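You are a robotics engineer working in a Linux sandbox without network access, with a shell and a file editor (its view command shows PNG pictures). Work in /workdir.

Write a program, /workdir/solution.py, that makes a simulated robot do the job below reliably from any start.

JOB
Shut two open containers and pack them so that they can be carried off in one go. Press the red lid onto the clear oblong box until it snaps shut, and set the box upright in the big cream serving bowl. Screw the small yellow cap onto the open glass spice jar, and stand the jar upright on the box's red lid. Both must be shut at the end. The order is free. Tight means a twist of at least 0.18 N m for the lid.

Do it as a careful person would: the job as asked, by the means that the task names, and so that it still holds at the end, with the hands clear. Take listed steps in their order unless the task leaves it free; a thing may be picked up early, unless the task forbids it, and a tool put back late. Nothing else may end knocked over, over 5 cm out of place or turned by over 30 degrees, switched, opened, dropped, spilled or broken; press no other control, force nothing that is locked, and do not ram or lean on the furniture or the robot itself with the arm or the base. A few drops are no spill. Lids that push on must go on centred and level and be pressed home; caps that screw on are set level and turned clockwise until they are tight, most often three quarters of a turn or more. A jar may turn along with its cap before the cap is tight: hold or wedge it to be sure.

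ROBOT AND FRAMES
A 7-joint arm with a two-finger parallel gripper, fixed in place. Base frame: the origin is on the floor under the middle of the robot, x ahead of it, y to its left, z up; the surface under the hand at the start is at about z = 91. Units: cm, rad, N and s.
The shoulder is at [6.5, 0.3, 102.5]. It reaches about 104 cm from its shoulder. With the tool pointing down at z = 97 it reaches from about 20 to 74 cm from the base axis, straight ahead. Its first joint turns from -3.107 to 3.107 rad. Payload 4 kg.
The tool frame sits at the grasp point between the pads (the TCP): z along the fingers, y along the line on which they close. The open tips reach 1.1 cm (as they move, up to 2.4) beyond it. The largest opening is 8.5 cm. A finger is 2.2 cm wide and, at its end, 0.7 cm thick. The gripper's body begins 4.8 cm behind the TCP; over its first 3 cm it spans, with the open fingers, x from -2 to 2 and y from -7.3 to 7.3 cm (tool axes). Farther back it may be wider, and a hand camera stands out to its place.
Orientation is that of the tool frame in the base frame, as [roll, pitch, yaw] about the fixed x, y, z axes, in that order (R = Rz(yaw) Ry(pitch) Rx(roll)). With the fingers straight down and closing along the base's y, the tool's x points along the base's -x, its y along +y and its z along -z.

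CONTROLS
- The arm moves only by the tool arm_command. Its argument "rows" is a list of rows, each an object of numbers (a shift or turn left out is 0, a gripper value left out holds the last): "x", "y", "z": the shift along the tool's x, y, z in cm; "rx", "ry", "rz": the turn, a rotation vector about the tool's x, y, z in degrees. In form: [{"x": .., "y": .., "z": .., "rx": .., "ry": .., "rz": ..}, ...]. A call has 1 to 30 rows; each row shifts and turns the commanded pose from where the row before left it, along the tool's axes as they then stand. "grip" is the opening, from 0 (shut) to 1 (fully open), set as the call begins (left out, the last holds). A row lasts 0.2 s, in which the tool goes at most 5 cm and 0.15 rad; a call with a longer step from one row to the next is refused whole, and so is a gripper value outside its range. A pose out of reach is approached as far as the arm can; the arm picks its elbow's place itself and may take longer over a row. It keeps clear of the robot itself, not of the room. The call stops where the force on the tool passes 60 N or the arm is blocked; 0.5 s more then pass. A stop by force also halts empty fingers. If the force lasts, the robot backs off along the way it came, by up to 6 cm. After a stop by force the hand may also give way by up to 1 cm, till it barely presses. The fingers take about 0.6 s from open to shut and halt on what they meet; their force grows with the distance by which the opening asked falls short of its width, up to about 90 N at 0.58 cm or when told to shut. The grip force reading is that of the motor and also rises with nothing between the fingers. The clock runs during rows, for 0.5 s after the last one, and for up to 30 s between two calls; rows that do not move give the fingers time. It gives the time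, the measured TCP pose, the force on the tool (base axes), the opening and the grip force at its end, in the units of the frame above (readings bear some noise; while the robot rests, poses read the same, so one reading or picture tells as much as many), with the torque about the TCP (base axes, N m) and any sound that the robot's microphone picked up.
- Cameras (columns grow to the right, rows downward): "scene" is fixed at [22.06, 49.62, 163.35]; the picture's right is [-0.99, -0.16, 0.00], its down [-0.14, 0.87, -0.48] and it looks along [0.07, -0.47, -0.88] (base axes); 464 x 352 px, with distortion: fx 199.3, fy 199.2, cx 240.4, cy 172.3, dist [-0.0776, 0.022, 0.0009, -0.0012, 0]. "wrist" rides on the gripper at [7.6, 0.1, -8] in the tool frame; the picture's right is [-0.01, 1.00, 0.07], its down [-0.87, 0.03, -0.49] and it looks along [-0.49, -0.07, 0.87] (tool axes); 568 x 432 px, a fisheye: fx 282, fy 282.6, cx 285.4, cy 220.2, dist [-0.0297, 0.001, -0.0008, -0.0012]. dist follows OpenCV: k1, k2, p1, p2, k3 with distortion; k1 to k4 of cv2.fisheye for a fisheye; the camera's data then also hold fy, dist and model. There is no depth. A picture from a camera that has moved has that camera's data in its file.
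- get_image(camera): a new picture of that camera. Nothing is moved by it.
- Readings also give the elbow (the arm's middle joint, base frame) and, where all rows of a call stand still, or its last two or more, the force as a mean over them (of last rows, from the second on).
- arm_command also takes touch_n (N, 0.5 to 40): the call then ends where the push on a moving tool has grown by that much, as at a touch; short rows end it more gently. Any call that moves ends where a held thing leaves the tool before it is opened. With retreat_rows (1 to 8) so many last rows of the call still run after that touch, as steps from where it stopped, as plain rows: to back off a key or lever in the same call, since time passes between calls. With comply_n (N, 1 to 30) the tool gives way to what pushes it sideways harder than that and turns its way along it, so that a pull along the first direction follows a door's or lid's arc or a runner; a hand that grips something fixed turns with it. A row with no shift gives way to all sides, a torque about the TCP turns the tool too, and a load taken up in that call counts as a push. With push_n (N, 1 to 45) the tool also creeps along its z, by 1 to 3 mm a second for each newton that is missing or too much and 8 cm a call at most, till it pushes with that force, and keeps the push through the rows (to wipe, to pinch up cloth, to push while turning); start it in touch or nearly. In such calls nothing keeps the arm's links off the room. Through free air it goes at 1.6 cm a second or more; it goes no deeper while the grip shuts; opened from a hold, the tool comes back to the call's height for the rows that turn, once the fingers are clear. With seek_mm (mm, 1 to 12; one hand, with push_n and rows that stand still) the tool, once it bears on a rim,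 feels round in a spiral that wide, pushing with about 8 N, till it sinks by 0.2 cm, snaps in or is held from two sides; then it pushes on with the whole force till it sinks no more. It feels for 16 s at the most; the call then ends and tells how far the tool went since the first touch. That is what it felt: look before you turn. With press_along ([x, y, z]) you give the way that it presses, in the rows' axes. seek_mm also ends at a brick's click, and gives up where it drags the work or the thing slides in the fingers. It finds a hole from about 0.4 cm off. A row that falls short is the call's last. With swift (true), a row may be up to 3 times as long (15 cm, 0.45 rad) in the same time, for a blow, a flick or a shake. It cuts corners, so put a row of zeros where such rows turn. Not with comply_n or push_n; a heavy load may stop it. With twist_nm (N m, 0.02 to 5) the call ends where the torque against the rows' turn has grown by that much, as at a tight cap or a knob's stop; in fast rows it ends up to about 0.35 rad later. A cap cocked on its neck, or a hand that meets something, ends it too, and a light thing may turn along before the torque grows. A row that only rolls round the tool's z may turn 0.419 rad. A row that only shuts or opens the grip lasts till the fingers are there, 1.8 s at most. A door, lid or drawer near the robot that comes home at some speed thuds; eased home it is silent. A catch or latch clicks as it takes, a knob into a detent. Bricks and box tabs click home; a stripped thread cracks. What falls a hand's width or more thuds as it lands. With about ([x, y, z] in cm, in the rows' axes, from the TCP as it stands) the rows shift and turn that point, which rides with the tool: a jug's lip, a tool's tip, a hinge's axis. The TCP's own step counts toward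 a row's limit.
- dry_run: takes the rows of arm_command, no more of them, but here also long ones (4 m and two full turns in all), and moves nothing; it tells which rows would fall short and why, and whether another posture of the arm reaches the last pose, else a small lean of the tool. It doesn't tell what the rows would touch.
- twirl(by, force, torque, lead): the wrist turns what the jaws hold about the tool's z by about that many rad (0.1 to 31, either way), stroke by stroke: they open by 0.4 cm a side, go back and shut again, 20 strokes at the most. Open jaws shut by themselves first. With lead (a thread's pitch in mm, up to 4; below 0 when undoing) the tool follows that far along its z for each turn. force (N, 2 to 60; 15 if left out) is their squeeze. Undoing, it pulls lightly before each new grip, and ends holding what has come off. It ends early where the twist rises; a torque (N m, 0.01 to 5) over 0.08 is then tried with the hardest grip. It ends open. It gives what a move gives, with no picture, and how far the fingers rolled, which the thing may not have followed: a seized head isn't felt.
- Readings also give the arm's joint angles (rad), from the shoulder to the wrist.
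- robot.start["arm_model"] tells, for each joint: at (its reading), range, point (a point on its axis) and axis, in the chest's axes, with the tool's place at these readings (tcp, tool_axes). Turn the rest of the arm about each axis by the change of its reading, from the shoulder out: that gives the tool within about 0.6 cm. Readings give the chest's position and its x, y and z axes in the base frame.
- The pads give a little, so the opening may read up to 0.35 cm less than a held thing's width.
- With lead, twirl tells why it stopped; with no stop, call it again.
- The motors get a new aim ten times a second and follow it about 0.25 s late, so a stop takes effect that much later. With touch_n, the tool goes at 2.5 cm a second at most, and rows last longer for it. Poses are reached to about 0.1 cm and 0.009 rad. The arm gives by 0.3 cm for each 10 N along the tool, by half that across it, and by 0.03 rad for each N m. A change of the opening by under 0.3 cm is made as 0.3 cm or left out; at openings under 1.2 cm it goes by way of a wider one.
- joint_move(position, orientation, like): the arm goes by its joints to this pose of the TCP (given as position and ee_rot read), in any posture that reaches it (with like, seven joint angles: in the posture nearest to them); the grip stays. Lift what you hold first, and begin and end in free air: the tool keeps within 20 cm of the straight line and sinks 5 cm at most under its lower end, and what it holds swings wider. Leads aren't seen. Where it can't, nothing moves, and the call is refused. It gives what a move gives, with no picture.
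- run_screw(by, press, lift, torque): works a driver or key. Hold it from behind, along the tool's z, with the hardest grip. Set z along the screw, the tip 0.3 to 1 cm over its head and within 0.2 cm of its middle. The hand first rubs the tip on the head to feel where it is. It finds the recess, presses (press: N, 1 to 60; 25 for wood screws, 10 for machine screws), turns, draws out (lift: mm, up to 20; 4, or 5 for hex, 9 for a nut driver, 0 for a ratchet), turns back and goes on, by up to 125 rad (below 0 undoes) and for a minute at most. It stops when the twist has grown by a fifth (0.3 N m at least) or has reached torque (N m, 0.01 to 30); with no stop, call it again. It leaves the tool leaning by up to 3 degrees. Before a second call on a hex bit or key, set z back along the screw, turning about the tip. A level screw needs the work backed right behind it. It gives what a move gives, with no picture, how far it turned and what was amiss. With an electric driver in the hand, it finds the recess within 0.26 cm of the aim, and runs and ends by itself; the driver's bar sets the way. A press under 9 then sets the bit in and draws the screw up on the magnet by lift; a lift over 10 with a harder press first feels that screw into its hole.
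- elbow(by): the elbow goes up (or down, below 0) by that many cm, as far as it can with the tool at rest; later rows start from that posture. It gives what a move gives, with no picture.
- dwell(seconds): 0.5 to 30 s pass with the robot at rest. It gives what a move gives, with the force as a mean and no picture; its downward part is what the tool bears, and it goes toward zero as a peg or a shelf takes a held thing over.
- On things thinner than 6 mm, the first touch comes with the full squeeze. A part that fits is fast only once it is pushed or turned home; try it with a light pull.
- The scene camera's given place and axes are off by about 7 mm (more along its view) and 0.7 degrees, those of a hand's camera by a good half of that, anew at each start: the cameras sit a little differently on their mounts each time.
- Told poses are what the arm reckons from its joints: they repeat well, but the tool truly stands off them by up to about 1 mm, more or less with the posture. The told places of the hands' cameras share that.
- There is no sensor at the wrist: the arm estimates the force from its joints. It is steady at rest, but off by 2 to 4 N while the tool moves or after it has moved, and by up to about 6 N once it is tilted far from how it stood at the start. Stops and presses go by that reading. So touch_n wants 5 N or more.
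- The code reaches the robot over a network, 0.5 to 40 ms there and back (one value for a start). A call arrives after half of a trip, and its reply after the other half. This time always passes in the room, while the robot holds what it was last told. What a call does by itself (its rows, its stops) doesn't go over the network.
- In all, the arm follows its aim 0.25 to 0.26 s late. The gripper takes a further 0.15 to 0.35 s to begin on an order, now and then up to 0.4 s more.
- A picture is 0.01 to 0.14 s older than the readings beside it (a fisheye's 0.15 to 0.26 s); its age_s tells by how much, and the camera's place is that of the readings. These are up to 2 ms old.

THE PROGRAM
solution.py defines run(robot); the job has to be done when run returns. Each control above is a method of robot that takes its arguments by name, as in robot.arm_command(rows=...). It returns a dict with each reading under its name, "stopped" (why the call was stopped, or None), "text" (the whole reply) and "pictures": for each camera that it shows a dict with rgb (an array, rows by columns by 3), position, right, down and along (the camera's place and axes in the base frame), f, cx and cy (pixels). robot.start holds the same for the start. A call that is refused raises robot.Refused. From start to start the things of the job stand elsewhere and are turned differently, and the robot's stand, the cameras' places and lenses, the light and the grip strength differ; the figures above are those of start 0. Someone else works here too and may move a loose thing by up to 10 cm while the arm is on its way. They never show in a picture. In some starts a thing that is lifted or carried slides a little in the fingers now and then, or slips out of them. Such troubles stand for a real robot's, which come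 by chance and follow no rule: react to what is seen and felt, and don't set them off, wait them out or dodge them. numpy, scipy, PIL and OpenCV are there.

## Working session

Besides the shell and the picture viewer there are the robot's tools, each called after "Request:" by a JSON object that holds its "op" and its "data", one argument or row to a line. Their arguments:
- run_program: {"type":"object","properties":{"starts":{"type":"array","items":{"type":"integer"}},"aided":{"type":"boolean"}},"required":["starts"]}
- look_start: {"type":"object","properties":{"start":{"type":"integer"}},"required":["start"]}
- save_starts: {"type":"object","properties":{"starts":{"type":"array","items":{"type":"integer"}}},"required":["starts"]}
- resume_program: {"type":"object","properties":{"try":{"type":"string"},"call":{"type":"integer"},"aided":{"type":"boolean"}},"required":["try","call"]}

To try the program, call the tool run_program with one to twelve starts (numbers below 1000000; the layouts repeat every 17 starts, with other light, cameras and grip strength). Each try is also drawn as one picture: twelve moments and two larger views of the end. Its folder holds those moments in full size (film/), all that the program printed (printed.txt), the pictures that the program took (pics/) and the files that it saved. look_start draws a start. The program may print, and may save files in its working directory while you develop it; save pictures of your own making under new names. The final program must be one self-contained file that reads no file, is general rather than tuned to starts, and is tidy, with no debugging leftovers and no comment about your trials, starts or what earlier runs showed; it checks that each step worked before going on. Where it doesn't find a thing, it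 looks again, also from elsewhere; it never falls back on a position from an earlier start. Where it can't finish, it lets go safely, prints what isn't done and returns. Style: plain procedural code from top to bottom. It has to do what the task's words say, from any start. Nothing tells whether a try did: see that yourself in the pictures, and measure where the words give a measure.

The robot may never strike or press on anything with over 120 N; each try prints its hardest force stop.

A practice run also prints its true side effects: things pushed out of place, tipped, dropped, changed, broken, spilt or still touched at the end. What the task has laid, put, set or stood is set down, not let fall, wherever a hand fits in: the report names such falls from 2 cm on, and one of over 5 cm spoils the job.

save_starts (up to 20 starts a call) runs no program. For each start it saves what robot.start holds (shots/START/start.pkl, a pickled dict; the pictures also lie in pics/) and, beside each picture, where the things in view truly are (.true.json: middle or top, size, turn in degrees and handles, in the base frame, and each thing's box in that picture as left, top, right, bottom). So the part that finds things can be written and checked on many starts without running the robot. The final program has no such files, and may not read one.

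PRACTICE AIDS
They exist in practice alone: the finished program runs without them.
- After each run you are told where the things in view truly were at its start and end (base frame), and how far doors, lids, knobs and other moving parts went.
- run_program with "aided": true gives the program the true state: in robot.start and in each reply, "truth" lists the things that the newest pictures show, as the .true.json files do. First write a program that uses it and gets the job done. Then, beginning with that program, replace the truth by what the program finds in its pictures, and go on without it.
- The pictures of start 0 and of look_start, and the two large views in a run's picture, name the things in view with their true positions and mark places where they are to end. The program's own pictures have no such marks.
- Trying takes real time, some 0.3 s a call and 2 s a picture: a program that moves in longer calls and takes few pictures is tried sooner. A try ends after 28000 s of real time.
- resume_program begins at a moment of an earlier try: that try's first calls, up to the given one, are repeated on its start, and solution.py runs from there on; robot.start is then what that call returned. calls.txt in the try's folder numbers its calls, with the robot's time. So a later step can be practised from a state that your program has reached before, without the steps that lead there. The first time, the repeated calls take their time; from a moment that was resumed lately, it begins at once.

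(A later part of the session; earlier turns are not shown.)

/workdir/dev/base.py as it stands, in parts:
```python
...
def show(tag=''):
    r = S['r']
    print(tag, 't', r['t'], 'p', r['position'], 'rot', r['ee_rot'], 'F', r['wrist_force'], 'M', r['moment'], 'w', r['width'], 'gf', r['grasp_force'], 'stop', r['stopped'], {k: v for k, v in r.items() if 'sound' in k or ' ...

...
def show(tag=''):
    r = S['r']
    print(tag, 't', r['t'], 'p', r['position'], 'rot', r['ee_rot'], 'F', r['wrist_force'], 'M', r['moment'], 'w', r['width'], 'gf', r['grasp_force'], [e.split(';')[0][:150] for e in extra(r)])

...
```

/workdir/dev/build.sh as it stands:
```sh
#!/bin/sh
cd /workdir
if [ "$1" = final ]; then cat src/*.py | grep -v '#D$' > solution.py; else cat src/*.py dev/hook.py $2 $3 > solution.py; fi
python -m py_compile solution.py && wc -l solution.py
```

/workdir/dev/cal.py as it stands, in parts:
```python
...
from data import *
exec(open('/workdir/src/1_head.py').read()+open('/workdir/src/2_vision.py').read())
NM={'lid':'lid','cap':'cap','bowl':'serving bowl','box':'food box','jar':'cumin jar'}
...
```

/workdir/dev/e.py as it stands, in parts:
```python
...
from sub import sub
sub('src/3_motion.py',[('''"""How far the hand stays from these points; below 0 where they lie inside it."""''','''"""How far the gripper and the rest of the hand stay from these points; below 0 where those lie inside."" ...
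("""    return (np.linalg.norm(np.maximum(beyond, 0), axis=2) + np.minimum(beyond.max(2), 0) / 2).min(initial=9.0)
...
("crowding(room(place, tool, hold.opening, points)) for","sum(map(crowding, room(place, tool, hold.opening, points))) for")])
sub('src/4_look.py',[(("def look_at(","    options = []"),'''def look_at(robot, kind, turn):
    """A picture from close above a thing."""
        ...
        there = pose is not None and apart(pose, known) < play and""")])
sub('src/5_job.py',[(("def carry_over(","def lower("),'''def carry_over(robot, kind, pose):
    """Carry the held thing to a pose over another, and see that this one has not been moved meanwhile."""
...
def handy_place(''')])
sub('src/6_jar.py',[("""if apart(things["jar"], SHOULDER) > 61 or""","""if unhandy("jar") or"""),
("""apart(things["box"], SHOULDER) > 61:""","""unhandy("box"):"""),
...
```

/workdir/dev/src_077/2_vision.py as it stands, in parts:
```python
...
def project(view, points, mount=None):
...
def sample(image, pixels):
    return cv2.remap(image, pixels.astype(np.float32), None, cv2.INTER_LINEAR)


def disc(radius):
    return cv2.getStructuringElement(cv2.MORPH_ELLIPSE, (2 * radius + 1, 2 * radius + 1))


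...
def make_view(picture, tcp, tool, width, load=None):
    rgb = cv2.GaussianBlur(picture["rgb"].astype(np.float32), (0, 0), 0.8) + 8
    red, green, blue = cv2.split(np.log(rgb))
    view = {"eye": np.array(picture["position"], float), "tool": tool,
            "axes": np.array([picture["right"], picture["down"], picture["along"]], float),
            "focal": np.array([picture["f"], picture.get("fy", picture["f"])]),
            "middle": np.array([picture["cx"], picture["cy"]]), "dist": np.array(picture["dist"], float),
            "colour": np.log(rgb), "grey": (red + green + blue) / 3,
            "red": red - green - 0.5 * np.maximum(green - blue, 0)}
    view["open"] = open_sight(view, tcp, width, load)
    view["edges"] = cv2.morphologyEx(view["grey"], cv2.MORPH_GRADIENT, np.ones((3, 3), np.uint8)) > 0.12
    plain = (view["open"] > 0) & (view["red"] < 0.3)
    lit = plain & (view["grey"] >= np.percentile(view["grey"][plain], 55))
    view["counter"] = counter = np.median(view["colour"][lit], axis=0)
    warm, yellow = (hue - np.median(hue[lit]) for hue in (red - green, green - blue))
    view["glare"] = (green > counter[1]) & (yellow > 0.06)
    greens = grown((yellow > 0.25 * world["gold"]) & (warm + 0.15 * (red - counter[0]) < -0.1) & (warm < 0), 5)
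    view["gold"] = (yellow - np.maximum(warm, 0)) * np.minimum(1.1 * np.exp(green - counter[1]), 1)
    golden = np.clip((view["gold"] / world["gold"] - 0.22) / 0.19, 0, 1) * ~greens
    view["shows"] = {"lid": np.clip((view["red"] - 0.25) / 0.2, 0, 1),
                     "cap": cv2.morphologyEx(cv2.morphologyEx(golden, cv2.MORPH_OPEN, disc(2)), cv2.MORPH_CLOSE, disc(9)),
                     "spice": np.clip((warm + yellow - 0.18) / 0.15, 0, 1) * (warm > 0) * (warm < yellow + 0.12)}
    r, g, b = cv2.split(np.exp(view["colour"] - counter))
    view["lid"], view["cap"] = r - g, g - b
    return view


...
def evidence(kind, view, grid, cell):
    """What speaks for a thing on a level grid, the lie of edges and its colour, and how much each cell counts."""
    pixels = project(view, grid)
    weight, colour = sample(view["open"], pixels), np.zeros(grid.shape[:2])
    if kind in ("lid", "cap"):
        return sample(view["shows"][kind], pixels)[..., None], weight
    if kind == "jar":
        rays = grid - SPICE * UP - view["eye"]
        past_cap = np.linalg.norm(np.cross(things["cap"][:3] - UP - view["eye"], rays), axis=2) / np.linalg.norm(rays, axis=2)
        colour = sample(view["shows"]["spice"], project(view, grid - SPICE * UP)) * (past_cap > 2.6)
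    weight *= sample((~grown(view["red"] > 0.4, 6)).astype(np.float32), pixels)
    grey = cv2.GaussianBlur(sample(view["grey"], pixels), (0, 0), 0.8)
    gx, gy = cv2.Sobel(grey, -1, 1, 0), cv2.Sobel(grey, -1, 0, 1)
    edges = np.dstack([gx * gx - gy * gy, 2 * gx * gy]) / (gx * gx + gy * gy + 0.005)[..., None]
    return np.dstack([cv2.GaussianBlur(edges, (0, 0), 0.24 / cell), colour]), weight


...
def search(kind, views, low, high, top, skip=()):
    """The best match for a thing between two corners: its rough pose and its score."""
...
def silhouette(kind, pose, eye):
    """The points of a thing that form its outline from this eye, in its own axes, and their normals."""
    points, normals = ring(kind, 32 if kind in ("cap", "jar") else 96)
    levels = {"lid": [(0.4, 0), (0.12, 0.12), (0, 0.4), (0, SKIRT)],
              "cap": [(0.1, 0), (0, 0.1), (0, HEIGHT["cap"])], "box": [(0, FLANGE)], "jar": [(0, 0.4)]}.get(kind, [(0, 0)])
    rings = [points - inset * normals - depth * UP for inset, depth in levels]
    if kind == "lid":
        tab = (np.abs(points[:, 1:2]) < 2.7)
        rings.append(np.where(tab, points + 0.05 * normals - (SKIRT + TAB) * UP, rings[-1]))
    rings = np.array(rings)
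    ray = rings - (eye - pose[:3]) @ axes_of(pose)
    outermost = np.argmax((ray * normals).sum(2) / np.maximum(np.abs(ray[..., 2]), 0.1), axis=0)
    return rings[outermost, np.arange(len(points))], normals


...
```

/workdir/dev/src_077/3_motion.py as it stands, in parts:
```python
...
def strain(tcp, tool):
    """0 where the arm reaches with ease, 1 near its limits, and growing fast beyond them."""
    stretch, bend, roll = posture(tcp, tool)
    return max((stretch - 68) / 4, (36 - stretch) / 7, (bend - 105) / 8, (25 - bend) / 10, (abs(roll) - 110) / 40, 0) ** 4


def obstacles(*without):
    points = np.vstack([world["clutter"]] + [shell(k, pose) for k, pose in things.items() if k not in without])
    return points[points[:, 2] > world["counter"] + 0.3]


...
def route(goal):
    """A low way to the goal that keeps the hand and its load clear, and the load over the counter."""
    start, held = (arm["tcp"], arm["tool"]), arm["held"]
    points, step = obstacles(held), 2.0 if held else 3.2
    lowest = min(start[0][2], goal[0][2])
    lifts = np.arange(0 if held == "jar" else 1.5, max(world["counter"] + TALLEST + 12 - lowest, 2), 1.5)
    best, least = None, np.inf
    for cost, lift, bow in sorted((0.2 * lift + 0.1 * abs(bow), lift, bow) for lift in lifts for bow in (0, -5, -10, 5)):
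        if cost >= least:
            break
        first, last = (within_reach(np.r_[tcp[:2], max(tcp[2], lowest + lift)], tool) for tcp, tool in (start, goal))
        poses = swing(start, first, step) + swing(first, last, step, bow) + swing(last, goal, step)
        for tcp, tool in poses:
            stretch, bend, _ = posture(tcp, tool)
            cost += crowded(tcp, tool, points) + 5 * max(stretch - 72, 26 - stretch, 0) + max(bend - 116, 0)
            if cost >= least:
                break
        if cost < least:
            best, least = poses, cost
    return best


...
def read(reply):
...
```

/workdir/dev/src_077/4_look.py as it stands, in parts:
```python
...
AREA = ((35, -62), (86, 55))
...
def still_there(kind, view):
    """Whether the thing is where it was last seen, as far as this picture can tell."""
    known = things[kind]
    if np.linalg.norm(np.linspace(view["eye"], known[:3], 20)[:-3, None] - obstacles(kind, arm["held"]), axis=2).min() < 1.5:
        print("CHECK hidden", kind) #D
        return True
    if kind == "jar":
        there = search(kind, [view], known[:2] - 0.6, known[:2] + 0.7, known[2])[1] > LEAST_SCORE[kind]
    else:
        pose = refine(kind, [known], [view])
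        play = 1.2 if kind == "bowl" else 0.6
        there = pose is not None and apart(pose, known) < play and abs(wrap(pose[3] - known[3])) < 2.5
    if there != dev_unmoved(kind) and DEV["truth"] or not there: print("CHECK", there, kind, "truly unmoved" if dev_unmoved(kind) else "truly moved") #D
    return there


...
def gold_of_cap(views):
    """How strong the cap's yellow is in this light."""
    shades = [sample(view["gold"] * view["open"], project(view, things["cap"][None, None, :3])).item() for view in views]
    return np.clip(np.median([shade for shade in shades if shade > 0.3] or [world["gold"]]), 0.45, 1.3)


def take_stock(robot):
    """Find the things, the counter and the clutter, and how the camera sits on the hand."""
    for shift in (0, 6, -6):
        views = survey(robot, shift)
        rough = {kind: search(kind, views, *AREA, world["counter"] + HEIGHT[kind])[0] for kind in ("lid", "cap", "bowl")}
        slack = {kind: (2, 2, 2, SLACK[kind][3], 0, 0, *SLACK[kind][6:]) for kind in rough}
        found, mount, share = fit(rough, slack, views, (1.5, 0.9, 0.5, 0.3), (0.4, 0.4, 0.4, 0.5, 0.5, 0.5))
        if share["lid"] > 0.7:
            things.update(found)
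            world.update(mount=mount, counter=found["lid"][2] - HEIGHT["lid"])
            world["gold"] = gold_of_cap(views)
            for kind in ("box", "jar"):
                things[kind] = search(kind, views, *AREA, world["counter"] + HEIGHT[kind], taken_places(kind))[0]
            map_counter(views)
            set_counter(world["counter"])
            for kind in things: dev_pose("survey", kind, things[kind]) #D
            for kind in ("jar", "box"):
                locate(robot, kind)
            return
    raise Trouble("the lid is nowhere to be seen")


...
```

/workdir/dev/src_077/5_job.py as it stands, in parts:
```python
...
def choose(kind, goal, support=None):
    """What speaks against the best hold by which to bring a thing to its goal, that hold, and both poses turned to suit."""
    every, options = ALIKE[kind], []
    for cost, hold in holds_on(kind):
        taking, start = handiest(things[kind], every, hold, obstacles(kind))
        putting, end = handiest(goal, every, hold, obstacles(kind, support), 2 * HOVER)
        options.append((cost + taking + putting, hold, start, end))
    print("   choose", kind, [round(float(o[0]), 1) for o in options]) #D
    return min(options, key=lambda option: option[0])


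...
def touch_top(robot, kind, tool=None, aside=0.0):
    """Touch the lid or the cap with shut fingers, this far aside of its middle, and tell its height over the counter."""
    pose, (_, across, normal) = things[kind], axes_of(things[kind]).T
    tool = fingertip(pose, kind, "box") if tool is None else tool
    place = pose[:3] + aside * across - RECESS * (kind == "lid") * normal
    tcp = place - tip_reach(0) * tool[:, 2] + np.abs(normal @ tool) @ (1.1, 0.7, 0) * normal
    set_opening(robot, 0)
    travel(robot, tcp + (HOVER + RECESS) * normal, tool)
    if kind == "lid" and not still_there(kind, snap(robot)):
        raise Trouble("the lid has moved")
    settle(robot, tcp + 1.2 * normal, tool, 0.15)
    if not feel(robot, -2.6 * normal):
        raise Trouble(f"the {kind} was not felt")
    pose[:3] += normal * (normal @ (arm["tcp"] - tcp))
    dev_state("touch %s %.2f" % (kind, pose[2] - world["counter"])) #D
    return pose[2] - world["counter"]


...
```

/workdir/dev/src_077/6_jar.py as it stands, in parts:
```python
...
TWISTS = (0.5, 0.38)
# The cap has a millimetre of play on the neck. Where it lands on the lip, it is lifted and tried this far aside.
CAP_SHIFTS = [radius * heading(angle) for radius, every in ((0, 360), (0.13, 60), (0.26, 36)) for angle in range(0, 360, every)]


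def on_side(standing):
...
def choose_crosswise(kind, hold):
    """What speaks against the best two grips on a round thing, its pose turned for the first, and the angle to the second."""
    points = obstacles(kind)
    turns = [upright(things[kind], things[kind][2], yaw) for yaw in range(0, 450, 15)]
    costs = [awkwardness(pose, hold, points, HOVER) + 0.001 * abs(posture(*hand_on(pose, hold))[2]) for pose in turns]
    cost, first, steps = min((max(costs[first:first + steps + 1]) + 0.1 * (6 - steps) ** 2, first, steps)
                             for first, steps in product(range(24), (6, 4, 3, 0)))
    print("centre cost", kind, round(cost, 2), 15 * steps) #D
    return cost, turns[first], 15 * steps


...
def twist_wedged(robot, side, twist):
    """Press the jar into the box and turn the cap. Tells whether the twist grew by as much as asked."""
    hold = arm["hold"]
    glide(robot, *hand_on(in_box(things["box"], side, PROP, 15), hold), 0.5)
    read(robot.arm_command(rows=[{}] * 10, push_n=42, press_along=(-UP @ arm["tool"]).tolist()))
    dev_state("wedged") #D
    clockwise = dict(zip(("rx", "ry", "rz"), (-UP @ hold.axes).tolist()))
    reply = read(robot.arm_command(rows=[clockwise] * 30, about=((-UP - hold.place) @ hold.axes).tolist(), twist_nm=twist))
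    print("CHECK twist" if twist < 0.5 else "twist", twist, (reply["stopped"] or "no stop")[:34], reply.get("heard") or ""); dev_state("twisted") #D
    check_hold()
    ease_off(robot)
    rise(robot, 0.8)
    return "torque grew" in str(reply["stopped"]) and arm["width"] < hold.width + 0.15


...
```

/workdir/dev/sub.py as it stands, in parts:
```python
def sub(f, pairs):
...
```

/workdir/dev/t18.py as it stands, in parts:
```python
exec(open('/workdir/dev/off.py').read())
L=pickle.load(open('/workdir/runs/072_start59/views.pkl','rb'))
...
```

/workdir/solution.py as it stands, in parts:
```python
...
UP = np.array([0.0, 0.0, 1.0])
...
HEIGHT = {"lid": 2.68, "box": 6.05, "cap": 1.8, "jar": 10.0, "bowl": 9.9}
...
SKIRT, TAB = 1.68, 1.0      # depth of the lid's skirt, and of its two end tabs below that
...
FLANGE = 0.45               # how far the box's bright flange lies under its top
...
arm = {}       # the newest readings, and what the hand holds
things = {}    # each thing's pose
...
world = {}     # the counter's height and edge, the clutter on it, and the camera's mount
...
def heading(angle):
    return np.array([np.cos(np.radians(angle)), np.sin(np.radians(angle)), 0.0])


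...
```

```bash
cd /workdir && cat > /tmp/e3.py <<'EOF'
import sys; sys.path.insert(0,'/workdir/dev')
from sub import sub
sub('src/2_vision.py', [
('''    golden = np.clip((view["gold"] / world["gold"] - 0.22) / 0.19, 0, 1) * ~greens
''','''    golden = np.clip((view["gold"] / world["gold"] - 0.22) / 0.19, 0, 1) * ~greens
    golden = cv2.morphologyEx(cv2.morphologyEx(golden, cv2.MORPH_OPEN, disc(2)), cv2.MORPH_CLOSE, disc(9))
'''),
('''0, 1),
                     "cap": cv2.morphologyEx(cv2.morphologyEx(golden, cv2.MORPH_OPEN, disc(2)), cv2.MORPH_CLOSE, disc(9)),
''','''0, 1), "cap": golden,
'''),
('''        past_cap = np.linalg.norm(np.cross(things["cap"][:3] - UP - view["eye"], rays), axis=2) / np.linalg.norm(rays, axis=2)
''','''        rays /= np.linalg.norm(rays, axis=2, keepdims=True)
        past_cap = np.linalg.norm(np.cross(things["cap"][:3] - UP - view["eye"], rays), axis=2)
'''),
('''    levels = {"lid": [(0.4, 0), (0.12, 0.12), (0, 0.4), (0, SKIRT)],
              "cap": [(0.1, 0), (0, 0.1), (0, HEIGHT["cap"])], "box": [(0, FLANGE)], "jar": [(0, 0.4)]}.get(kind, [(0, 0)])
''','''    levels = {"lid": [(0.4, 0), (0.12, 0.12), (0, 0.4), (0, SKIRT)], "cap": [(0.1, 0), (0, 0.1), (0, HEIGHT["cap"])],
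              "box": [(0, FLANGE)], "jar": [(0, 0.4)], "bowl": [(0, 0)]}[kind]
''')])
sub('src/3_motion.py', [
('''    return max((stretch - 68) / 4, (36 - stretch) / 7, (bend - 105) / 8, (25 - bend) / 10, (abs(roll) - 110) / 40, 0) ** 4
''','''    excesses = (stretch - 68) / 4, (36 - stretch) / 7, (bend - 105) / 8, (25 - bend) / 10, (abs(roll) - 110) / 40
    return max(*excesses, 0) ** 4
'''),
('''    best, least = None, np.inf
    for cost, lift, bow in sorted((0.2 * lift + 0.1 * abs(bow), lift, bow) for lift in lifts for bow in (0, -5, -10, 5)):
''','''    detours = sorted((0.2 * lift + 0.1 * abs(bow), lift, bow) for lift in lifts for bow in (0, -5, -10, 5))
    best, least = None, np.inf
    for cost, lift, bow in detours:
''')])
sub('src/4_look.py', [
('''    if np.linalg.norm(np.linspace(view["eye"], known[:3], 20)[:-3, None] - obstacles(kind, arm["held"]), axis=2).min() < 1.5:
''','''    line_of_sight = np.linspace(view["eye"], known[:3], 20)[:-3, None]
    if np.linalg.norm(line_of_sight - obstacles(kind, arm["held"]), axis=2).min() < 1.5:
'''),
('''    shades = [sample(view["gold"] * view["open"], project(view, things["cap"][None, None, :3])).item() for view in views]
''','''    top = things["cap"][None, None, :3]
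    shades = [sample(view["gold"] * view["open"], project(view, top)).item() for view in views]
'''),
('''        rough = {kind: search(kind, views, *AREA, world["counter"] + HEIGHT[kind])[0] for kind in ("lid", "cap", "bowl")}
''','''        rough = {kind: search(kind, views, *AREA, world["counter"] + HEIGHT[kind])[0]
                 for kind in ("lid", "cap", "bowl")}
''')])
sub('src/5_job.py', [
('"""What speaks against the best hold by which to bring a thing to its goal, that hold, and both poses turned to suit."""',
 '"""What speaks against the best hold for bringing a thing to its goal, that hold, and both poses turned to suit."""'),
('"""Touch the lid or the cap with shut fingers, this far aside of its middle, and tell its height over the counter."""',
 '"""Touch the lid or the cap with shut fingers, this far off its middle, and tell its height over the counter."""')])
sub('src/6_jar.py', [
('''CAP_SHIFTS = [radius * heading(angle) for radius, every in ((0, 360), (0.13, 60), (0.26, 36)) for angle in range(0, 360, every)]
''','''CAP_SHIFTS = [radius * heading(angle)
              for radius, every in ((0, 360), (0.13, 60), (0.26, 36)) for angle in range(0, 360, every)]
'''),
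("it is lifted and tried this far aside","it is lifted and set this far aside"),
('"""What speaks against the best two grips on a round thing, its pose turned for the first, and the angle to the second."""',
 '"""What speaks against the best two grips on a round thing, its pose turned for the first, and their angle."""'),
('''    reply = read(robot.arm_command(rows=[clockwise] * 30, about=((-UP - hold.place) @ hold.axes).tolist(), twist_nm=twist))
''','''    middle = (-UP - hold.place) @ hold.axes
    reply = read(robot.arm_command(rows=[clockwise] * 30, about=middle.tolist(), twist_nm=twist))
''')])
EOF
python /tmp/e3.py; dev/build.sh final; python dev/lint.py; grep -n "#" solution.py | grep -v -- "-----" | cut -c1-150; rm -rf dev/src_078; cp -r src dev/src_078; cp solution.py dev/final_078.py
```

```text
1569 solution.py
undefined set()
see 1547 print(f"Trouble in {step.__name__}: {trouble}")
see 1569 print("Not done: " + ", ".join(undone) if undone else "Done.")
23:# Outlines as half length, half width and corner radius; heights of the tops over the counter.
27:ALIKE = {"lid": 180, "box": 180, "cap": 15, "jar": 15}    # turns after which a thing looks the same
29:BOX_IN_BOWL = 2.35          # how high over the counter the bowl's wall bears the box
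30:SKIRT, TAB = 1.68, 1.0      # depth of the lid's skirt, and of its two end tabs below that
31:RIM, RECESS = 1.2, 0.37     # width of the lid's raised rim, and depth of the flat inside it
32:FLOOR = 0.35                # height of the box's floor
33:FLANGE = 0.45               # how far the box's bright flange lies under its top
34:SPICE = 3.0                 # how far under the jar's lip the spice shows
35:TIPPED = 15                 # a thing that leans more than this has fallen over
36:TALLEST = 19                # clutter is mapped up to this height
40:arm = {}       # the newest readings, and what the hand holds
41:things = {}    # each thing's pose
42:tall = {}      # each thing's present height from foot to top
43:world = {}     # the counter's height and edge, the clutter on it, and the camera's mount
693:# The hand's bearing and distance from the shoulder, its lean and its turn for each picture of the counter.
875:HOVER = 2.0      # from this height things are lowered slowly
876:SKIM = 1.0       # the open jar is carried this low, so that it can't fall over and spill
877:SQUEEZE = 0.3    # by this much the opening falls short of a carried thing's width
1170:PROP = 39    # the jar's lean when it lies crosswise in the open box
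1171:# The arm's own friction counts as up to 0.2 N m, so that much more is asked for than the 0.18 N m that are tight.
1173:# The cap has a millimetre of play on the neck. Where it lands on the lip, it is lifted and set this far aside.
1374:# The lid's way onto the box: along, across, its top over the box's, roll and pitch. The lid has hardly any play,
1375:# so first an end tab and then one side of the skirt hook over the light box and draw it into line.
```

```bash
cd /workdir && python - <<'EOF'
import glob,json,collections
S=collections.defaultdict(collections.Counter)
for f in glob.glob('shots/*/**/*scene*.true.json',recursive=True):
    d=json.load(open(f)); d=d if isinstance(d,list) else d.get('things',d)
    for t in d:
        if t['name'] in('lid','food box','cumin jar','serving bowl') and 'size' in t: S[t['name']][tuple(t['size'])]+=1
for k in S: print(k,dict(S[k]))
EOF
```

```text
food box {(16.2, 9.0, 6.1): 20}
serving bowl {(8.8, 8.8): 19, (25.0, 24.6, 10.0): 12}
cumin jar {(4.3, 4.3, 10.0): 20}
lid {(17.0, 9.8, 1.7): 20, (3.9, 3.9, 1.8): 16}
```

Request:
{"op": "run_program", "data": {
  "starts": [200,201,202,203,204,205,206,207,208,209,210,211]
}}

```text
start 200: the program ran to its end; ended at 748 s after 332 calls; force stops 0; side effects: none; picture: runs/078_start200/film.png
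truly, at the start (base frame, cm): food box middle [63.1, 1.2, 93.0], turned -13.0 degrees; serving bowl top [54.7, -30.8, 90.8], turned -1.0 degrees; cumin jar middle [49.7, -0.8, 95.0], turned -105.0 degrees; lid middle [61.8, 21.8, 91.9], turned -68.0 degrees; lid middle [58.4, -13.6, 90.9], turned -129.0 degrees; serving bowl middle [54.7, -30.8, 95.0], turned -1.0 degrees
truly, at the end (base frame, cm): food box middle [54.7, -30.9, 95.5], turned 0.0 degrees; cumin jar middle [54.8, -30.8, 103.8], turned 97.0 degrees; lid middle [54.7, -30.9, 98.4], turned 180.0 degrees; lid middle [54.8, -30.7, 108.3], turned -166.0 degrees; serving bowl middle [54.8, -30.8, 95.0], turned -1.0 degrees
truly, parts that move: pepper mill head turns from 0 (shut) to 360 (open) degrees: 0 at the start, 0 to 0 on the way, 0 at the end; citrus press lever turns from 143 (shut) to 0 (open) degrees: -0 at the start, -0 to -0 on the way, -0 at the end
Done.

start 201: the program ran to its end; ended at 745 s after 335 calls; force stops 0; side effects: none; picture: runs/078_start201/film.png
truly, at the start (base frame, cm): food box middle [49.2, 3.4, 94.4], turned 76.0 degrees; cumin jar middle [67.2, -20.8, 96.3], turned -180.0 degrees; lid middle [56.2, 22.1, 93.2], turned -142.0 degrees; lid middle [52.6, -13.9, 92.2], turned -116.0 degrees; pepper mill head middle [65.9, 8.3, 105.6], turned to 0.0 degrees (shut 0.0, open 360.0); pepper mill middle [65.9, 8.3, 97.3], turned -47.0 degrees; salt shaker middle [69.2, -2.0, 95.7], turned -92.0 degrees
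truly, at the end (base frame, cm): food box middle [48.6, -48.9, 96.8], turned -180.0 degrees; cumin jar middle [49.0, -49.1, 105.1], turned -30.0 degrees; lid middle [48.7, -48.9, 99.7], turned 1.0 degrees; lid middle [49.1, -49.1, 109.6], turned 35.0 degrees; serving bowl middle [48.8, -48.8, 96.3], turned -131.0 degrees
truly, parts that move: pepper mill head turns from 0 (shut) to 360 (open) degrees: 0 at the start, 0 to 0 on the way, 0 at the end; citrus press lever turns from 143 (shut) to 0 (open) degrees: -0 at the start, -0 to -0 on the way, -0 at the end; kitchen scale tare button slides from 0 (shut) to 2 (open) mm: -0 at the start, -0 to -0 on the way, -0 at the end
Done.

start 202: the program ran to its end; ended at 789 s after 342 calls; force stops 0; side effects: none; picture: runs/078_start202/film.png
truly, at the start (base frame, cm): food box middle [51.1, 8.9, 93.9], turned -161.0 degrees; serving bowl top [53.2, -31.2, 91.7], turned 71.0 degrees; cumin jar middle [79.6, -5.7, 95.9], turned 114.0 degrees; lid middle [49.9, 34.0, 92.7], turned -47.0 degrees; lid middle [50.5, -12.6, 91.8], turned -116.0 degrees; serving bowl middle [53.2, -31.2, 95.9], turned 71.0 degrees; salt shaker middle [68.6, 10.9, 95.3], turned -84.0 degrees; pepper mill head middle [64.8, 20.5, 105.2], turned to 0.0 degrees (shut 0.0, open 360.0); pepper mill middle [64.8, 20.5, 96.8], turned -122.0 degrees
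truly, at the end (base frame, cm): food box middle [53.1, -31.3, 96.3], turned -179.0 degrees; cumin jar middle [53.2, -31.0, 104.6], turned -134.0 degrees; lid middle [53.2, -31.2, 99.2], turned -179.0 degrees; lid middle [53.3, -30.9, 109.1], turned 146.0 degrees; serving bowl middle [53.2, -31.2, 95.9], turned 71.0 degrees
truly, parts that move: pepper mill head turns from 0 (shut) to 360 (open) degrees: 0 at the start, 0 to 0 on the way, 0 at the end; citrus press lever turns from 143 (shut) to 0 (open) degrees: -0 at the start, -0 to -0 on the way, -0 at the end
Trouble in tighten: stopped in row 5: the held thing left the tool; the commanded pose is now the measured one
Done.

start 203: the program ran to its end; ended at 758 s after 352 calls; force stops 0; side effects: none; picture: runs/078_start203/film.png
truly, at the start (base frame, cm): food box middle [72.0, 3.9, 93.9], turned 149.0 degrees; serving bowl top [50.4, -24.5, 91.7], turned -77.0 degrees; cumin jar middle [71.7, -23.2, 95.9], turned -83.0 degrees; lid middle [52.9, 27.9, 92.8], turned -42.0 degrees; pepper mill head middle [66.5, 22.5, 105.2], turned to 0.0 degrees (shut 0.0, open 360.0); lid middle [47.6, -1.4, 91.8], turned -97.0 degrees; pepper mill middle [66.5, 22.5, 96.9], turned -96.0 degrees; salt shaker middle [78.2, 15.8, 95.3], turned -99.0 degrees; potato masher middle [74.9, 37.3, 93.9], turned 104.0 degrees
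truly, at the end (base frame, cm): food box middle [50.3, -24.5, 96.4], turned 179.0 degrees; cumin jar middle [50.0, -24.3, 104.7], turned -84.0 degrees; lid middle [50.3, -24.5, 99.3], turned -1.0 degrees; lid middle [50.1, -24.3, 109.2], turned -107.0 degrees; serving bowl middle [50.4, -24.5, 95.9], turned -77.0 degrees
truly, parts that move: pepper mill head turns from 0 (shut) to 360 (open) degrees: 0 at the start, 0 to 0 on the way, 0 at the end; kitchen scale tare button slides from 0 (shut) to 2 (open) mm: -0 at the start, -0 to -0 on the way, -0 at the end; citrus press lever turns from 143 (shut) to 0 (open) degrees: -0 at the start, -0 to -0 on the way, -0 at the end
Done.

start 204: the program ran to its end; ended at 1301 s after 537 calls; force stops 0; side effects: none; picture: runs/078_start204/film.png
truly, at the start (base frame, cm): food box middle [70.9, 6.1, 94.0], turned -81.0 degrees; serving bowl top [57.6, -26.8, 91.8], turned 74.0 degrees; cumin jar middle [50.4, 13.0, 96.0], turned -9.0 degrees; lid middle [49.5, 41.2, 92.8], turned -108.0 degrees; pepper mill head middle [64.9, 25.2, 105.3], turned to 0.0 degrees (shut 0.0, open 360.0); lid middle [47.0, -0.4, 91.9], turned -37.0 degrees; pepper mill middle [64.9, 25.2, 96.9], turned -47.0 degrees; salt shaker middle [68.6, 18.7, 95.4], turned -56.0 degrees
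truly, at the end (base frame, cm): food box middle [60.4, -1.9, 94.0], turned -180.0 degrees; serving bowl top [57.2, -29.6, 91.8], turned 69.0 degrees; cumin jar middle [48.9, 14.8, 96.0], turned -164.0 degrees; lid middle [53.0, 34.9, 92.8], turned -120.0 degrees; lid middle [48.9, 14.8, 100.4], turned -117.0 degrees; pepper mill head middle [65.2, 24.9, 105.3], turned to 0.0 degrees (shut 0.0, open 360.0); pepper mill middle [65.2, 24.9, 96.9], turned -44.0 degrees; salt shaker middle [68.6, 18.7, 95.4], turned -56.0 degrees
truly, parts that move: pepper mill head turns from 0 (shut) to 360 (open) degrees: 0 at the start, 0 to 0 on the way, 0 at the end; kitchen scale tare button slides from 0 (shut) to 2 (open) mm: -0 at the start, -0 to -0 on the way, -0 at the end; citrus press lever turns from 143 (shut) to 0 (open) degrees: -0 at the start, -0 to -0 on the way, -0 at the end
Trouble in tighten: the box has moved
Trouble in shut_box: stopped in row 11: the held thing left the tool; the commanded pose is now the measured one
Trouble in shut_box: the lid was not felt
Trouble in shut_box: stopped in row 14: the held thing left the tool; the commanded pose is now the measured one
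Trouble in shut_box: the lid slipped out of the fingers
Trouble in shut_box: the lid lies askew on the box
Trouble in shut_box: the box has moved
Trouble in let_go: stopped in row 15: the held thing left the tool; the commanded pose is now the measured one
Trouble in shut_box: the lid lies askew on the box
Trouble in shut_box: the box has moved
Not done: shut the box, set the box in the bowl, stand the jar on the box

start 205: the program ran to its end; ended at 771 s after 379 calls; force stops 0; side effects: none; picture: runs/078_start205/film.png
truly, at the start (base frame, cm): food box middle [46.9, -0.8, 93.9], turned -48.0 degrees; serving bowl top [48.7, -35.9, 91.6], turned 86.0 degrees; cumin jar middle [72.9, -30.3, 95.8], turned 149.0 degrees; lid middle [48.8, 18.6, 92.7], turned -56.0 degrees; lid middle [45.5, -17.3, 91.7], turned -106.0 degrees; salt shaker middle [64.8, 4.8, 95.2], turned -116.0 degrees; pepper mill head middle [74.0, 10.7, 105.2], turned to 0.0 degrees (shut 0.0, open 360.0); pepper mill middle [74.0, 10.7, 96.8], turned -69.0 degrees; serving bowl middle [48.7, -35.9, 95.8], turned 86.0 degrees
truly, at the end (base frame, cm): food box middle [48.6, -35.8, 96.3], turned -1.0 degrees; cumin jar middle [48.7, -35.8, 104.7], turned 0.0 degrees; lid middle [48.6, -35.9, 99.2], turned -1.0 degrees; lid middle [48.8, -35.9, 109.1], turned -4.0 degrees; serving bowl middle [48.7, -35.8, 95.8], turned 86.0 degrees
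truly, parts that move: pepper mill head turns from 0 (shut) to 360 (open) degrees: 0 at the start, 0 to 0 on the way, 0 at the end; citrus press lever turns from 143 (shut) to 0 (open) degrees: -0 at the start, -0 to -0 on the way, -0 at the end
Done.

start 206: the program ran to its end; ended at 660 s after 285 calls; force stops 0; side effects: none; picture: runs/078_start206/film.png
truly, at the start (base frame, cm): food box middle [53.2, 7.3, 94.3], turned -89.0 degrees; serving bowl top [53.5, -27.3, 92.1], turned -95.0 degrees; cumin jar middle [66.1, -6.3, 96.3], turned -65.0 degrees; lid middle [48.4, 34.8, 93.1], turned -120.0 degrees; lid middle [42.2, -2.1, 92.2], turned -57.0 degrees; pepper mill head middle [61.0, 18.7, 105.6], turned to 0.0 degrees (shut 0.0, open 360.0); pepper mill middle [61.0, 18.7, 97.2], turned -133.0 degrees; salt shaker middle [67.3, 11.7, 95.7], turned -84.0 degrees; serving bowl middle [53.5, -27.3, 96.3], turned -95.0 degrees
truly, at the end (base frame, cm): food box middle [53.4, -27.3, 96.7], turned -179.0 degrees; cumin jar middle [53.6, -27.3, 105.1], turned 105.0 degrees; lid middle [53.5, -27.3, 99.6], turned -179.0 degrees; lid middle [53.7, -27.4, 109.5], turned 158.0 degrees; serving bowl middle [53.5, -27.3, 96.3], turned -95.0 degrees; pepper mill head middle [61.0, 18.7, 105.6], turned to 0.0 degrees (shut 0.0, open 360.0)
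truly, parts that move: pepper mill head turns from 0 (shut) to 360 (open) degrees: 0 at the start, 0 to 0 on the way, 0 at the end; citrus press lever turns from 143 (shut) to 0 (open) degrees: -0 at the start, -0 to -0 on the way, -0 at the end
Done.

start 207: the program ran to its end; ended at 698 s after 307 calls; force stops 0; side effects: none; picture: runs/078_start207/film.png
truly, at the start (base frame, cm): food box middle [49.3, 12.6, 94.7], turned 85.0 degrees; serving bowl top [54.2, -21.2, 92.5], turned 88.0 degrees; cumin jar middle [70.7, 9.2, 96.7], turned 56.0 degrees; lid middle [49.5, 34.3, 93.5], turned -120.0 degrees; lid middle [49.8, -3.1, 92.6], turned -42.0 degrees; pepper mill head middle [64.7, 22.6, 106.0], turned to 0.0 degrees (shut 0.0, open 360.0); pepper mill middle [64.7, 22.6, 97.6], turned -32.0 degrees; serving bowl middle [54.2, -21.2, 96.7], turned 88.0 degrees
truly, at the end (base frame, cm): food box middle [54.1, -21.2, 97.1], turned 0.0 degrees; cumin jar middle [54.4, -21.3, 105.5], turned 159.0 degrees; lid middle [54.1, -21.2, 100.0], turned 0.0 degrees; lid middle [54.4, -21.4, 109.9], turned 121.0 degrees; serving bowl middle [54.2, -21.2, 96.7], turned 88.0 degrees
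truly, parts that move: pepper mill head turns from 0 (shut) to 360 (open) degrees: 0 at the start, 0 to 0 on the way, 0 at the end; kitchen scale tare button slides from 0 (shut) to 2 (open) mm: -0 at the start, -0 to -0 on the way, -0 at the end; citrus press lever turns from 143 (shut) to 0 (open) degrees: -0 at the start, -0 to -0 on the way, -0 at the end
Done.

start 208: the program ran to its end; ended at 973 s after 415 calls; force stops 0; side effects: none; picture: runs/078_start208/film.png
truly, at the start (base frame, cm): food box middle [60.2, -2.5, 93.8], turned 91.0 degrees; serving bowl top [47.6, -40.4, 91.6], turned 175.0 degrees; cumin jar middle [70.2, -5.9, 95.8], turned 1.0 degrees; lid middle [42.8, 30.0, 92.6], turned -102.0 degrees; serving bowl middle [47.6, -40.4, 95.8], turned 175.0 degrees; lid middle [50.8, -14.2, 91.7], turned -104.0 degrees
truly, at the end (base frame, cm): food box middle [47.3, -40.4, 96.2], turned 180.0 degrees; cumin jar middle [47.3, -40.3, 104.6], turned -21.0 degrees; lid middle [47.3, -40.4, 99.1], turned 180.0 degrees; lid middle [47.3, -40.3, 109.0], turned 110.0 degrees; serving bowl middle [47.3, -40.4, 95.8], turned 175.0 degrees
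truly, parts that move: pepper mill head turns from 0 (shut) to 360 (open) degrees: 0 at the start, 0 to 0 on the way, 0 at the end; citrus press lever turns from 143 (shut) to 0 (open) degrees: -0 at the start, -0 to -0 on the way, -0 at the end
Trouble in shut_box: stopped in row 9: the held thing left the tool; the commanded pose is now the measured one
Trouble in stow_jar: stopped in row 8: the held thing left the tool; the commanded pose is now the measured one
Done.

start 209: the program ran to its end; ended at 672 s after 300 calls; force stops 0; side effects: none; picture: runs/078_start209/film.png
truly, at the start (base frame, cm): food box middle [54.8, 5.7, 94.8], turned -145.0 degrees; serving bowl top [50.1, -36.1, 92.6], turned 98.0 degrees; cumin jar middle [64.6, -15.3, 96.8], turned 79.0 degrees; lid middle [51.0, 25.7, 93.6], turned -66.0 degrees; serving bowl middle [50.1, -36.1, 96.8], turned 98.0 degrees; lid middle [53.9, -9.4, 92.7], turned -78.0 degrees
truly, at the end (base frame, cm): food box middle [50.0, -36.2, 97.3], turned -179.0 degrees; cumin jar middle [50.3, -36.3, 105.6], turned -103.0 degrees; lid middle [50.1, -36.2, 100.2], turned -179.0 degrees; lid middle [50.4, -36.3, 110.1], turned 55.0 degrees; serving bowl middle [50.1, -36.1, 96.8], turned 98.0 degrees
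truly, parts that move: pepper mill head turns from 0 (shut) to 360 (open) degrees: 0 at the start, 0 to 0 on the way, 0 at the end; kitchen scale tare button slides from 0 (shut) to 2 (open) mm: -0 at the start, -0 to -0 on the way, -0 at the end; citrus press lever turns from 143 (shut) to 0 (open) degrees: -0 at the start, -0 to -0 on the way, -0 at the end
Done.

start 210: the program ran to its end; ended at 721 s after 331 calls; force stops 0; side effects: none; picture: runs/078_start210/film.png
truly, at the start (base frame, cm): food box middle [60.1, -0.6, 93.2], turned 87.0 degrees; serving bowl top [55.8, -30.0, 91.0], turned -6.0 degrees; cumin jar middle [47.3, 7.7, 95.2], turned 43.0 degrees; lid middle [59.5, 26.0, 92.0], turned -55.0 degrees
truly, at the end (base frame, cm): food box middle [55.7, -29.9, 95.6], turned 1.0 degrees; cumin jar middle [55.8, -29.9, 104.0], turned 172.0 degrees; lid middle [55.7, -29.9, 98.5], turned 1.0 degrees; lid middle [55.9, -29.9, 108.4], turned 65.0 degrees; serving bowl middle [55.8, -30.0, 95.2], turned -6.0 degrees
truly, parts that move: pepper mill head turns from 0 (shut) to 360 (open) degrees: 0 at the start, 0 to 0 on the way, 0 at the end; citrus press lever turns from 143 (shut) to 0 (open) degrees: -0 at the start, -0 to -0 on the way, -0 at the end
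Done.

start 211: the program ran to its end; ended at 732 s after 333 calls; force stops 0; side effects: none; picture: runs/078_start211/film.png
truly, at the start (base frame, cm): food box middle [44.4, 3.2, 93.2], turned 88.0 degrees; serving bowl top [47.3, -36.0, 91.0], turned 167.0 degrees; cumin jar middle [77.8, -8.2, 95.2], turned 39.0 degrees; lid middle [46.7, 23.1, 92.0], turned -78.0 degrees; lid middle [44.8, -13.4, 91.1], turned -125.0 degrees; serving bowl middle [47.3, -36.0, 95.2], turned 167.0 degrees; salt shaker middle [66.9, 6.3, 94.6], turned -140.0 degrees; pepper mill head middle [66.5, 19.1, 104.5], turned to 0.0 degrees (shut 0.0, open 360.0); pepper mill middle [66.5, 19.1, 96.1], turned -97.0 degrees
truly, at the end (base frame, cm): food box middle [47.2, -36.0, 95.6], turned 1.0 degrees; cumin jar middle [47.4, -35.8, 104.0], turned 179.0 degrees; lid middle [47.2, -36.0, 98.5], turned -180.0 degrees; lid middle [47.5, -35.7, 108.4], turned -15.0 degrees; serving bowl middle [47.3, -36.0, 95.2], turned 167.0 degrees
truly, parts that move: pepper mill head turns from 0 (shut) to 360 (open) degrees: 0 at the start, 0 to 0 on the way, 0 at the end; citrus press lever turns from 143 (shut) to 0 (open) degrees: -0 at the start, -0 to -0 on the way, -0 at the end
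Done.
```

View /workdir/runs/078_start204/film.png

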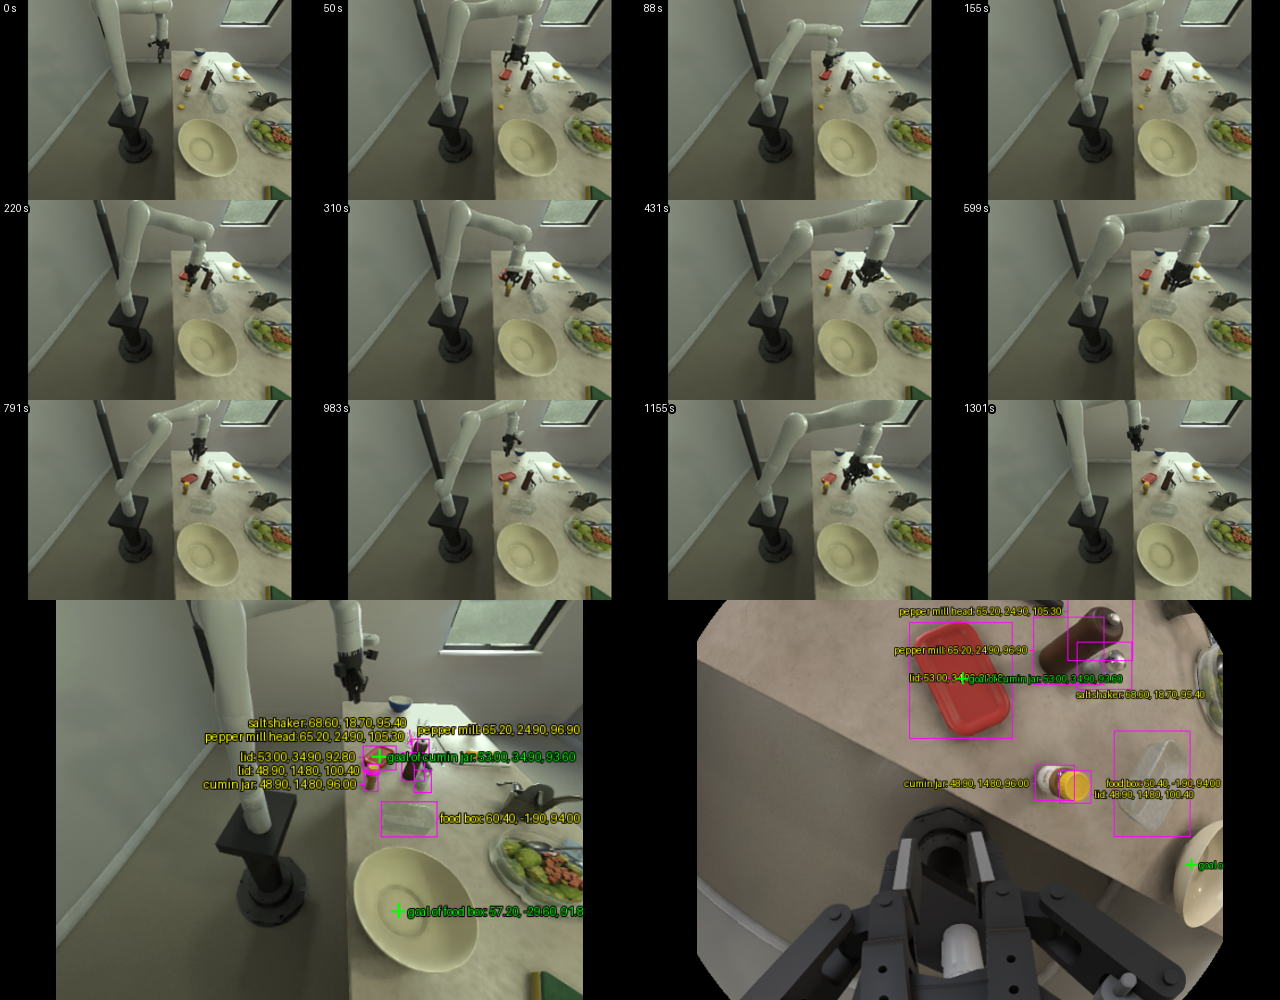

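```bash
cd /workdir; ls runs/078_start204/pics | grep wrist.png | tail -52 | tr '\n' ' '; grep -n get_image runs/078_start204/calls.txt | tail -62 | awk '{printf "%s ", $2}'
```

```text
249_wrist.png 253_wrist.png 261_wrist.png 285_wrist.png 287_wrist.png 295_wrist.png 297_wrist.png 299_wrist.png 302_wrist.png 305_wrist.png 341_wrist.png 344_wrist.png 346_wrist.png 348_wrist.png 365_wrist.png 367_wrist.png 369_wrist.png 371_wrist.png 375_wrist.png 385_wrist.png 387_wrist.png 408_wrist.png 410_wrist.png 412_wrist.png 414_wrist.png 431_wrist.png 433_wrist.png 436_wrist.png 438_wrist.png 441_wrist.png 457_wrist.png 460_wrist.png 462_wrist.png 464_wrist.png 467_wrist.png 478_wrist.png 486_wrist.png 496_wrist.png 498_wrist.png 501_wrist.png 512_wrist.png 525_wrist.png 527_wrist.png 529_wrist.png 532_wrist.png 535_wrist.png 548_wrist.png 556_wrist.png 567_wrist.png 569_wrist.png 572_wrist.png 582_wrist.png 366.4 381.7 397.4 403.3 424.9 431.3 434.4 441.0 453.8 473.5 479.4 486.8 500.3 549.8 555.8 578.3 584.4 592.9 598.9 606.5 662.0 667.9 673.7 679.2 723.2 729.3 738.2 744.1 752.3 778.0 784.1 849.9 856.0 861.4 867.4 917.3 923.5 931.7 937.6 945.4 976.9 983.0 991.1 997.0 1004.6 1033.0 1048.6 1068.8 1074.7 1083.9 1101.0 1135.1 1141.3 1148.8 1154.7 1161.9 1191.5 1209.3 1232.3 1238.2 1247.4 1264.3 
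```

```bash
cd /workdir && cat > dev/pm.py <<'EOF'
import sys,cv2,numpy as np
c=int(sys.argv[1]); out=[]
for n in sys.argv[3].split(','):
    im=cv2.imread('/workdir/runs/%s/pics/%03d_wrist.png'%(sys.argv[2],int(n))); im=cv2.resize(im,None,fx=1400/c/568,fy=1400/c/568,interpolation=cv2.INTER_AREA) if c>2 else im
    cv2.putText(im,n,(5,15),0,.5,(0,255,255),1); out.append(im)
while len(out)%c: out.append(out[0]*0)
cv2.imwrite('/workdir/dev/show.png',np.vstack([np.hstack(out[i:i+c]) for i in range(0,len(out),c)]))
EOF
python dev/pm.py 5 078_start204 375,385,408,414,431,441,457,467,478,486,496,501,512,525,535,548,556,567,572,582; dev/build.sh dev
```

```text
1676 solution.py
```

View /workdir/dev/show.png

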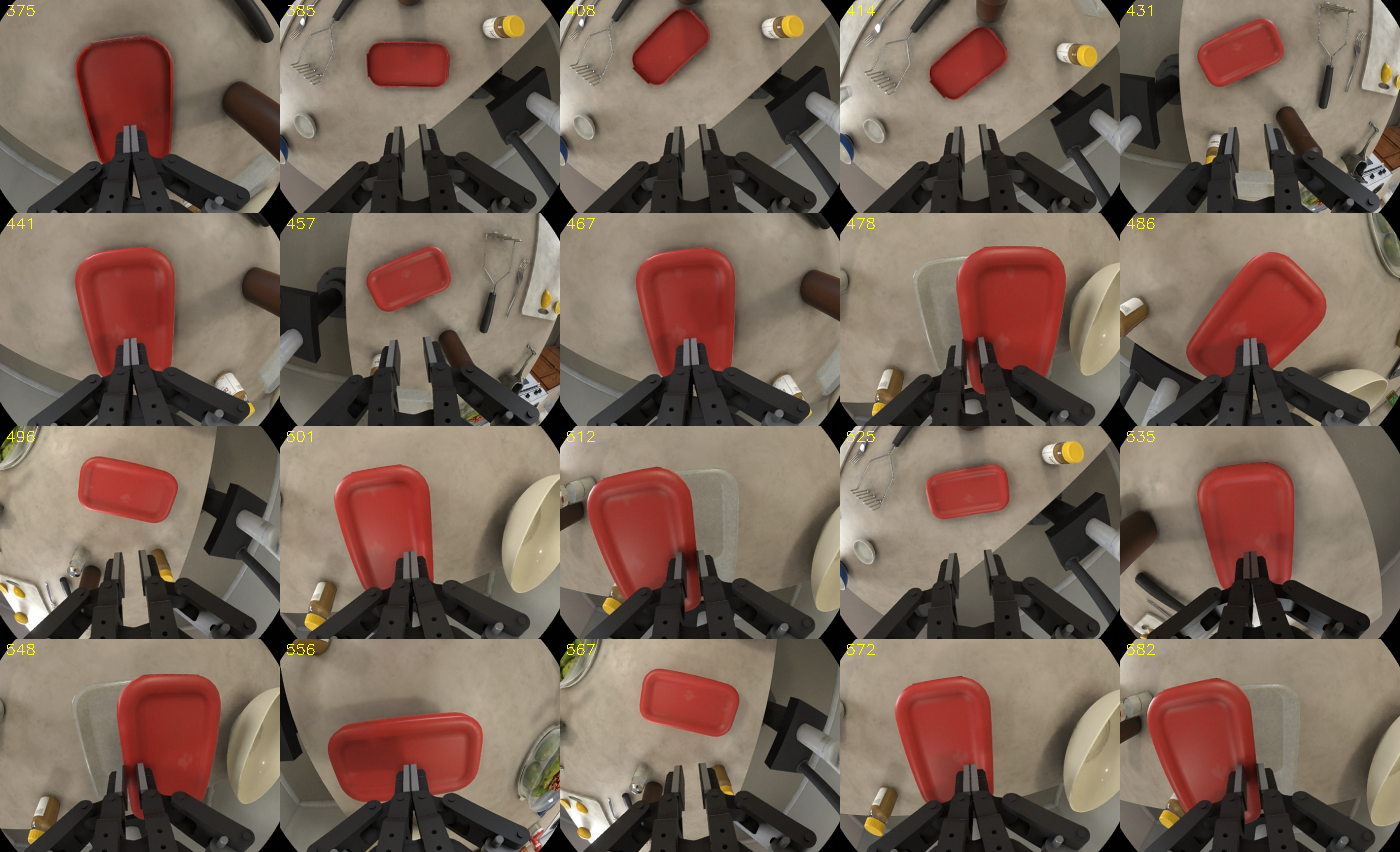

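Request:
{"op": "run_program", "data": {
  "starts": [204],
  "aided": true
}}

```text
start 204: the program ran to its end; ended at 886 s after 382 calls; force stops 0; side effects: none; picture: runs/079_start204/film.png
truly, at the start (base frame, cm): food box middle [70.9, 6.1, 94.0], turned -81.0 degrees; serving bowl top [57.6, -26.8, 91.8], turned 74.0 degrees; cumin jar middle [50.4, 13.0, 96.0], turned -9.0 degrees; lid middle [49.5, 41.2, 92.8], turned -108.0 degrees; pepper mill head middle [64.9, 25.2, 105.3], turned to 0.0 degrees (shut 0.0, open 360.0); lid middle [47.0, -0.4, 91.9], turned -37.0 degrees; pepper mill middle [64.9, 25.2, 96.9], turned -47.0 degrees; salt shaker middle [68.6, 18.7, 95.4], turned -56.0 degrees
truly, at the end (base frame, cm): food box middle [57.4, -27.0, 96.4], turned 0.0 degrees; cumin jar middle [57.1, -26.8, 104.8], turned 134.0 degrees; lid middle [57.3, -26.9, 99.3], turned -180.0 degrees; lid middle [57.0, -26.7, 109.2], turned -178.0 degrees; serving bowl middle [57.3, -26.7, 96.0], turned 74.0 degrees
truly, parts that move: pepper mill head turns from 0 (shut) to 360 (open) degrees: 0 at the start, 0 to 0 on the way, 0 at the end; kitchen scale tare button slides from 0 (shut) to 2 (open) mm: -0 at the start, -0 to -0 on the way, -0 at the end; citrus press lever turns from 143 (shut) to 0 (open) degrees: -0 at the start, -0 to -0 on the way, -0 at the end
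CHECK twist 0.38 no stop 
TROUBLE shut_box stopped in row 15: the held thing left the tool
CHECK tilted lid [61.43 -2.61 98.07] 13 {'centre': [61.5, -2.4, 97.4], 'yaw': 162.0, 'tilt': 13, }
Done.
end t 885.9 pictures 73 cpu 92
```

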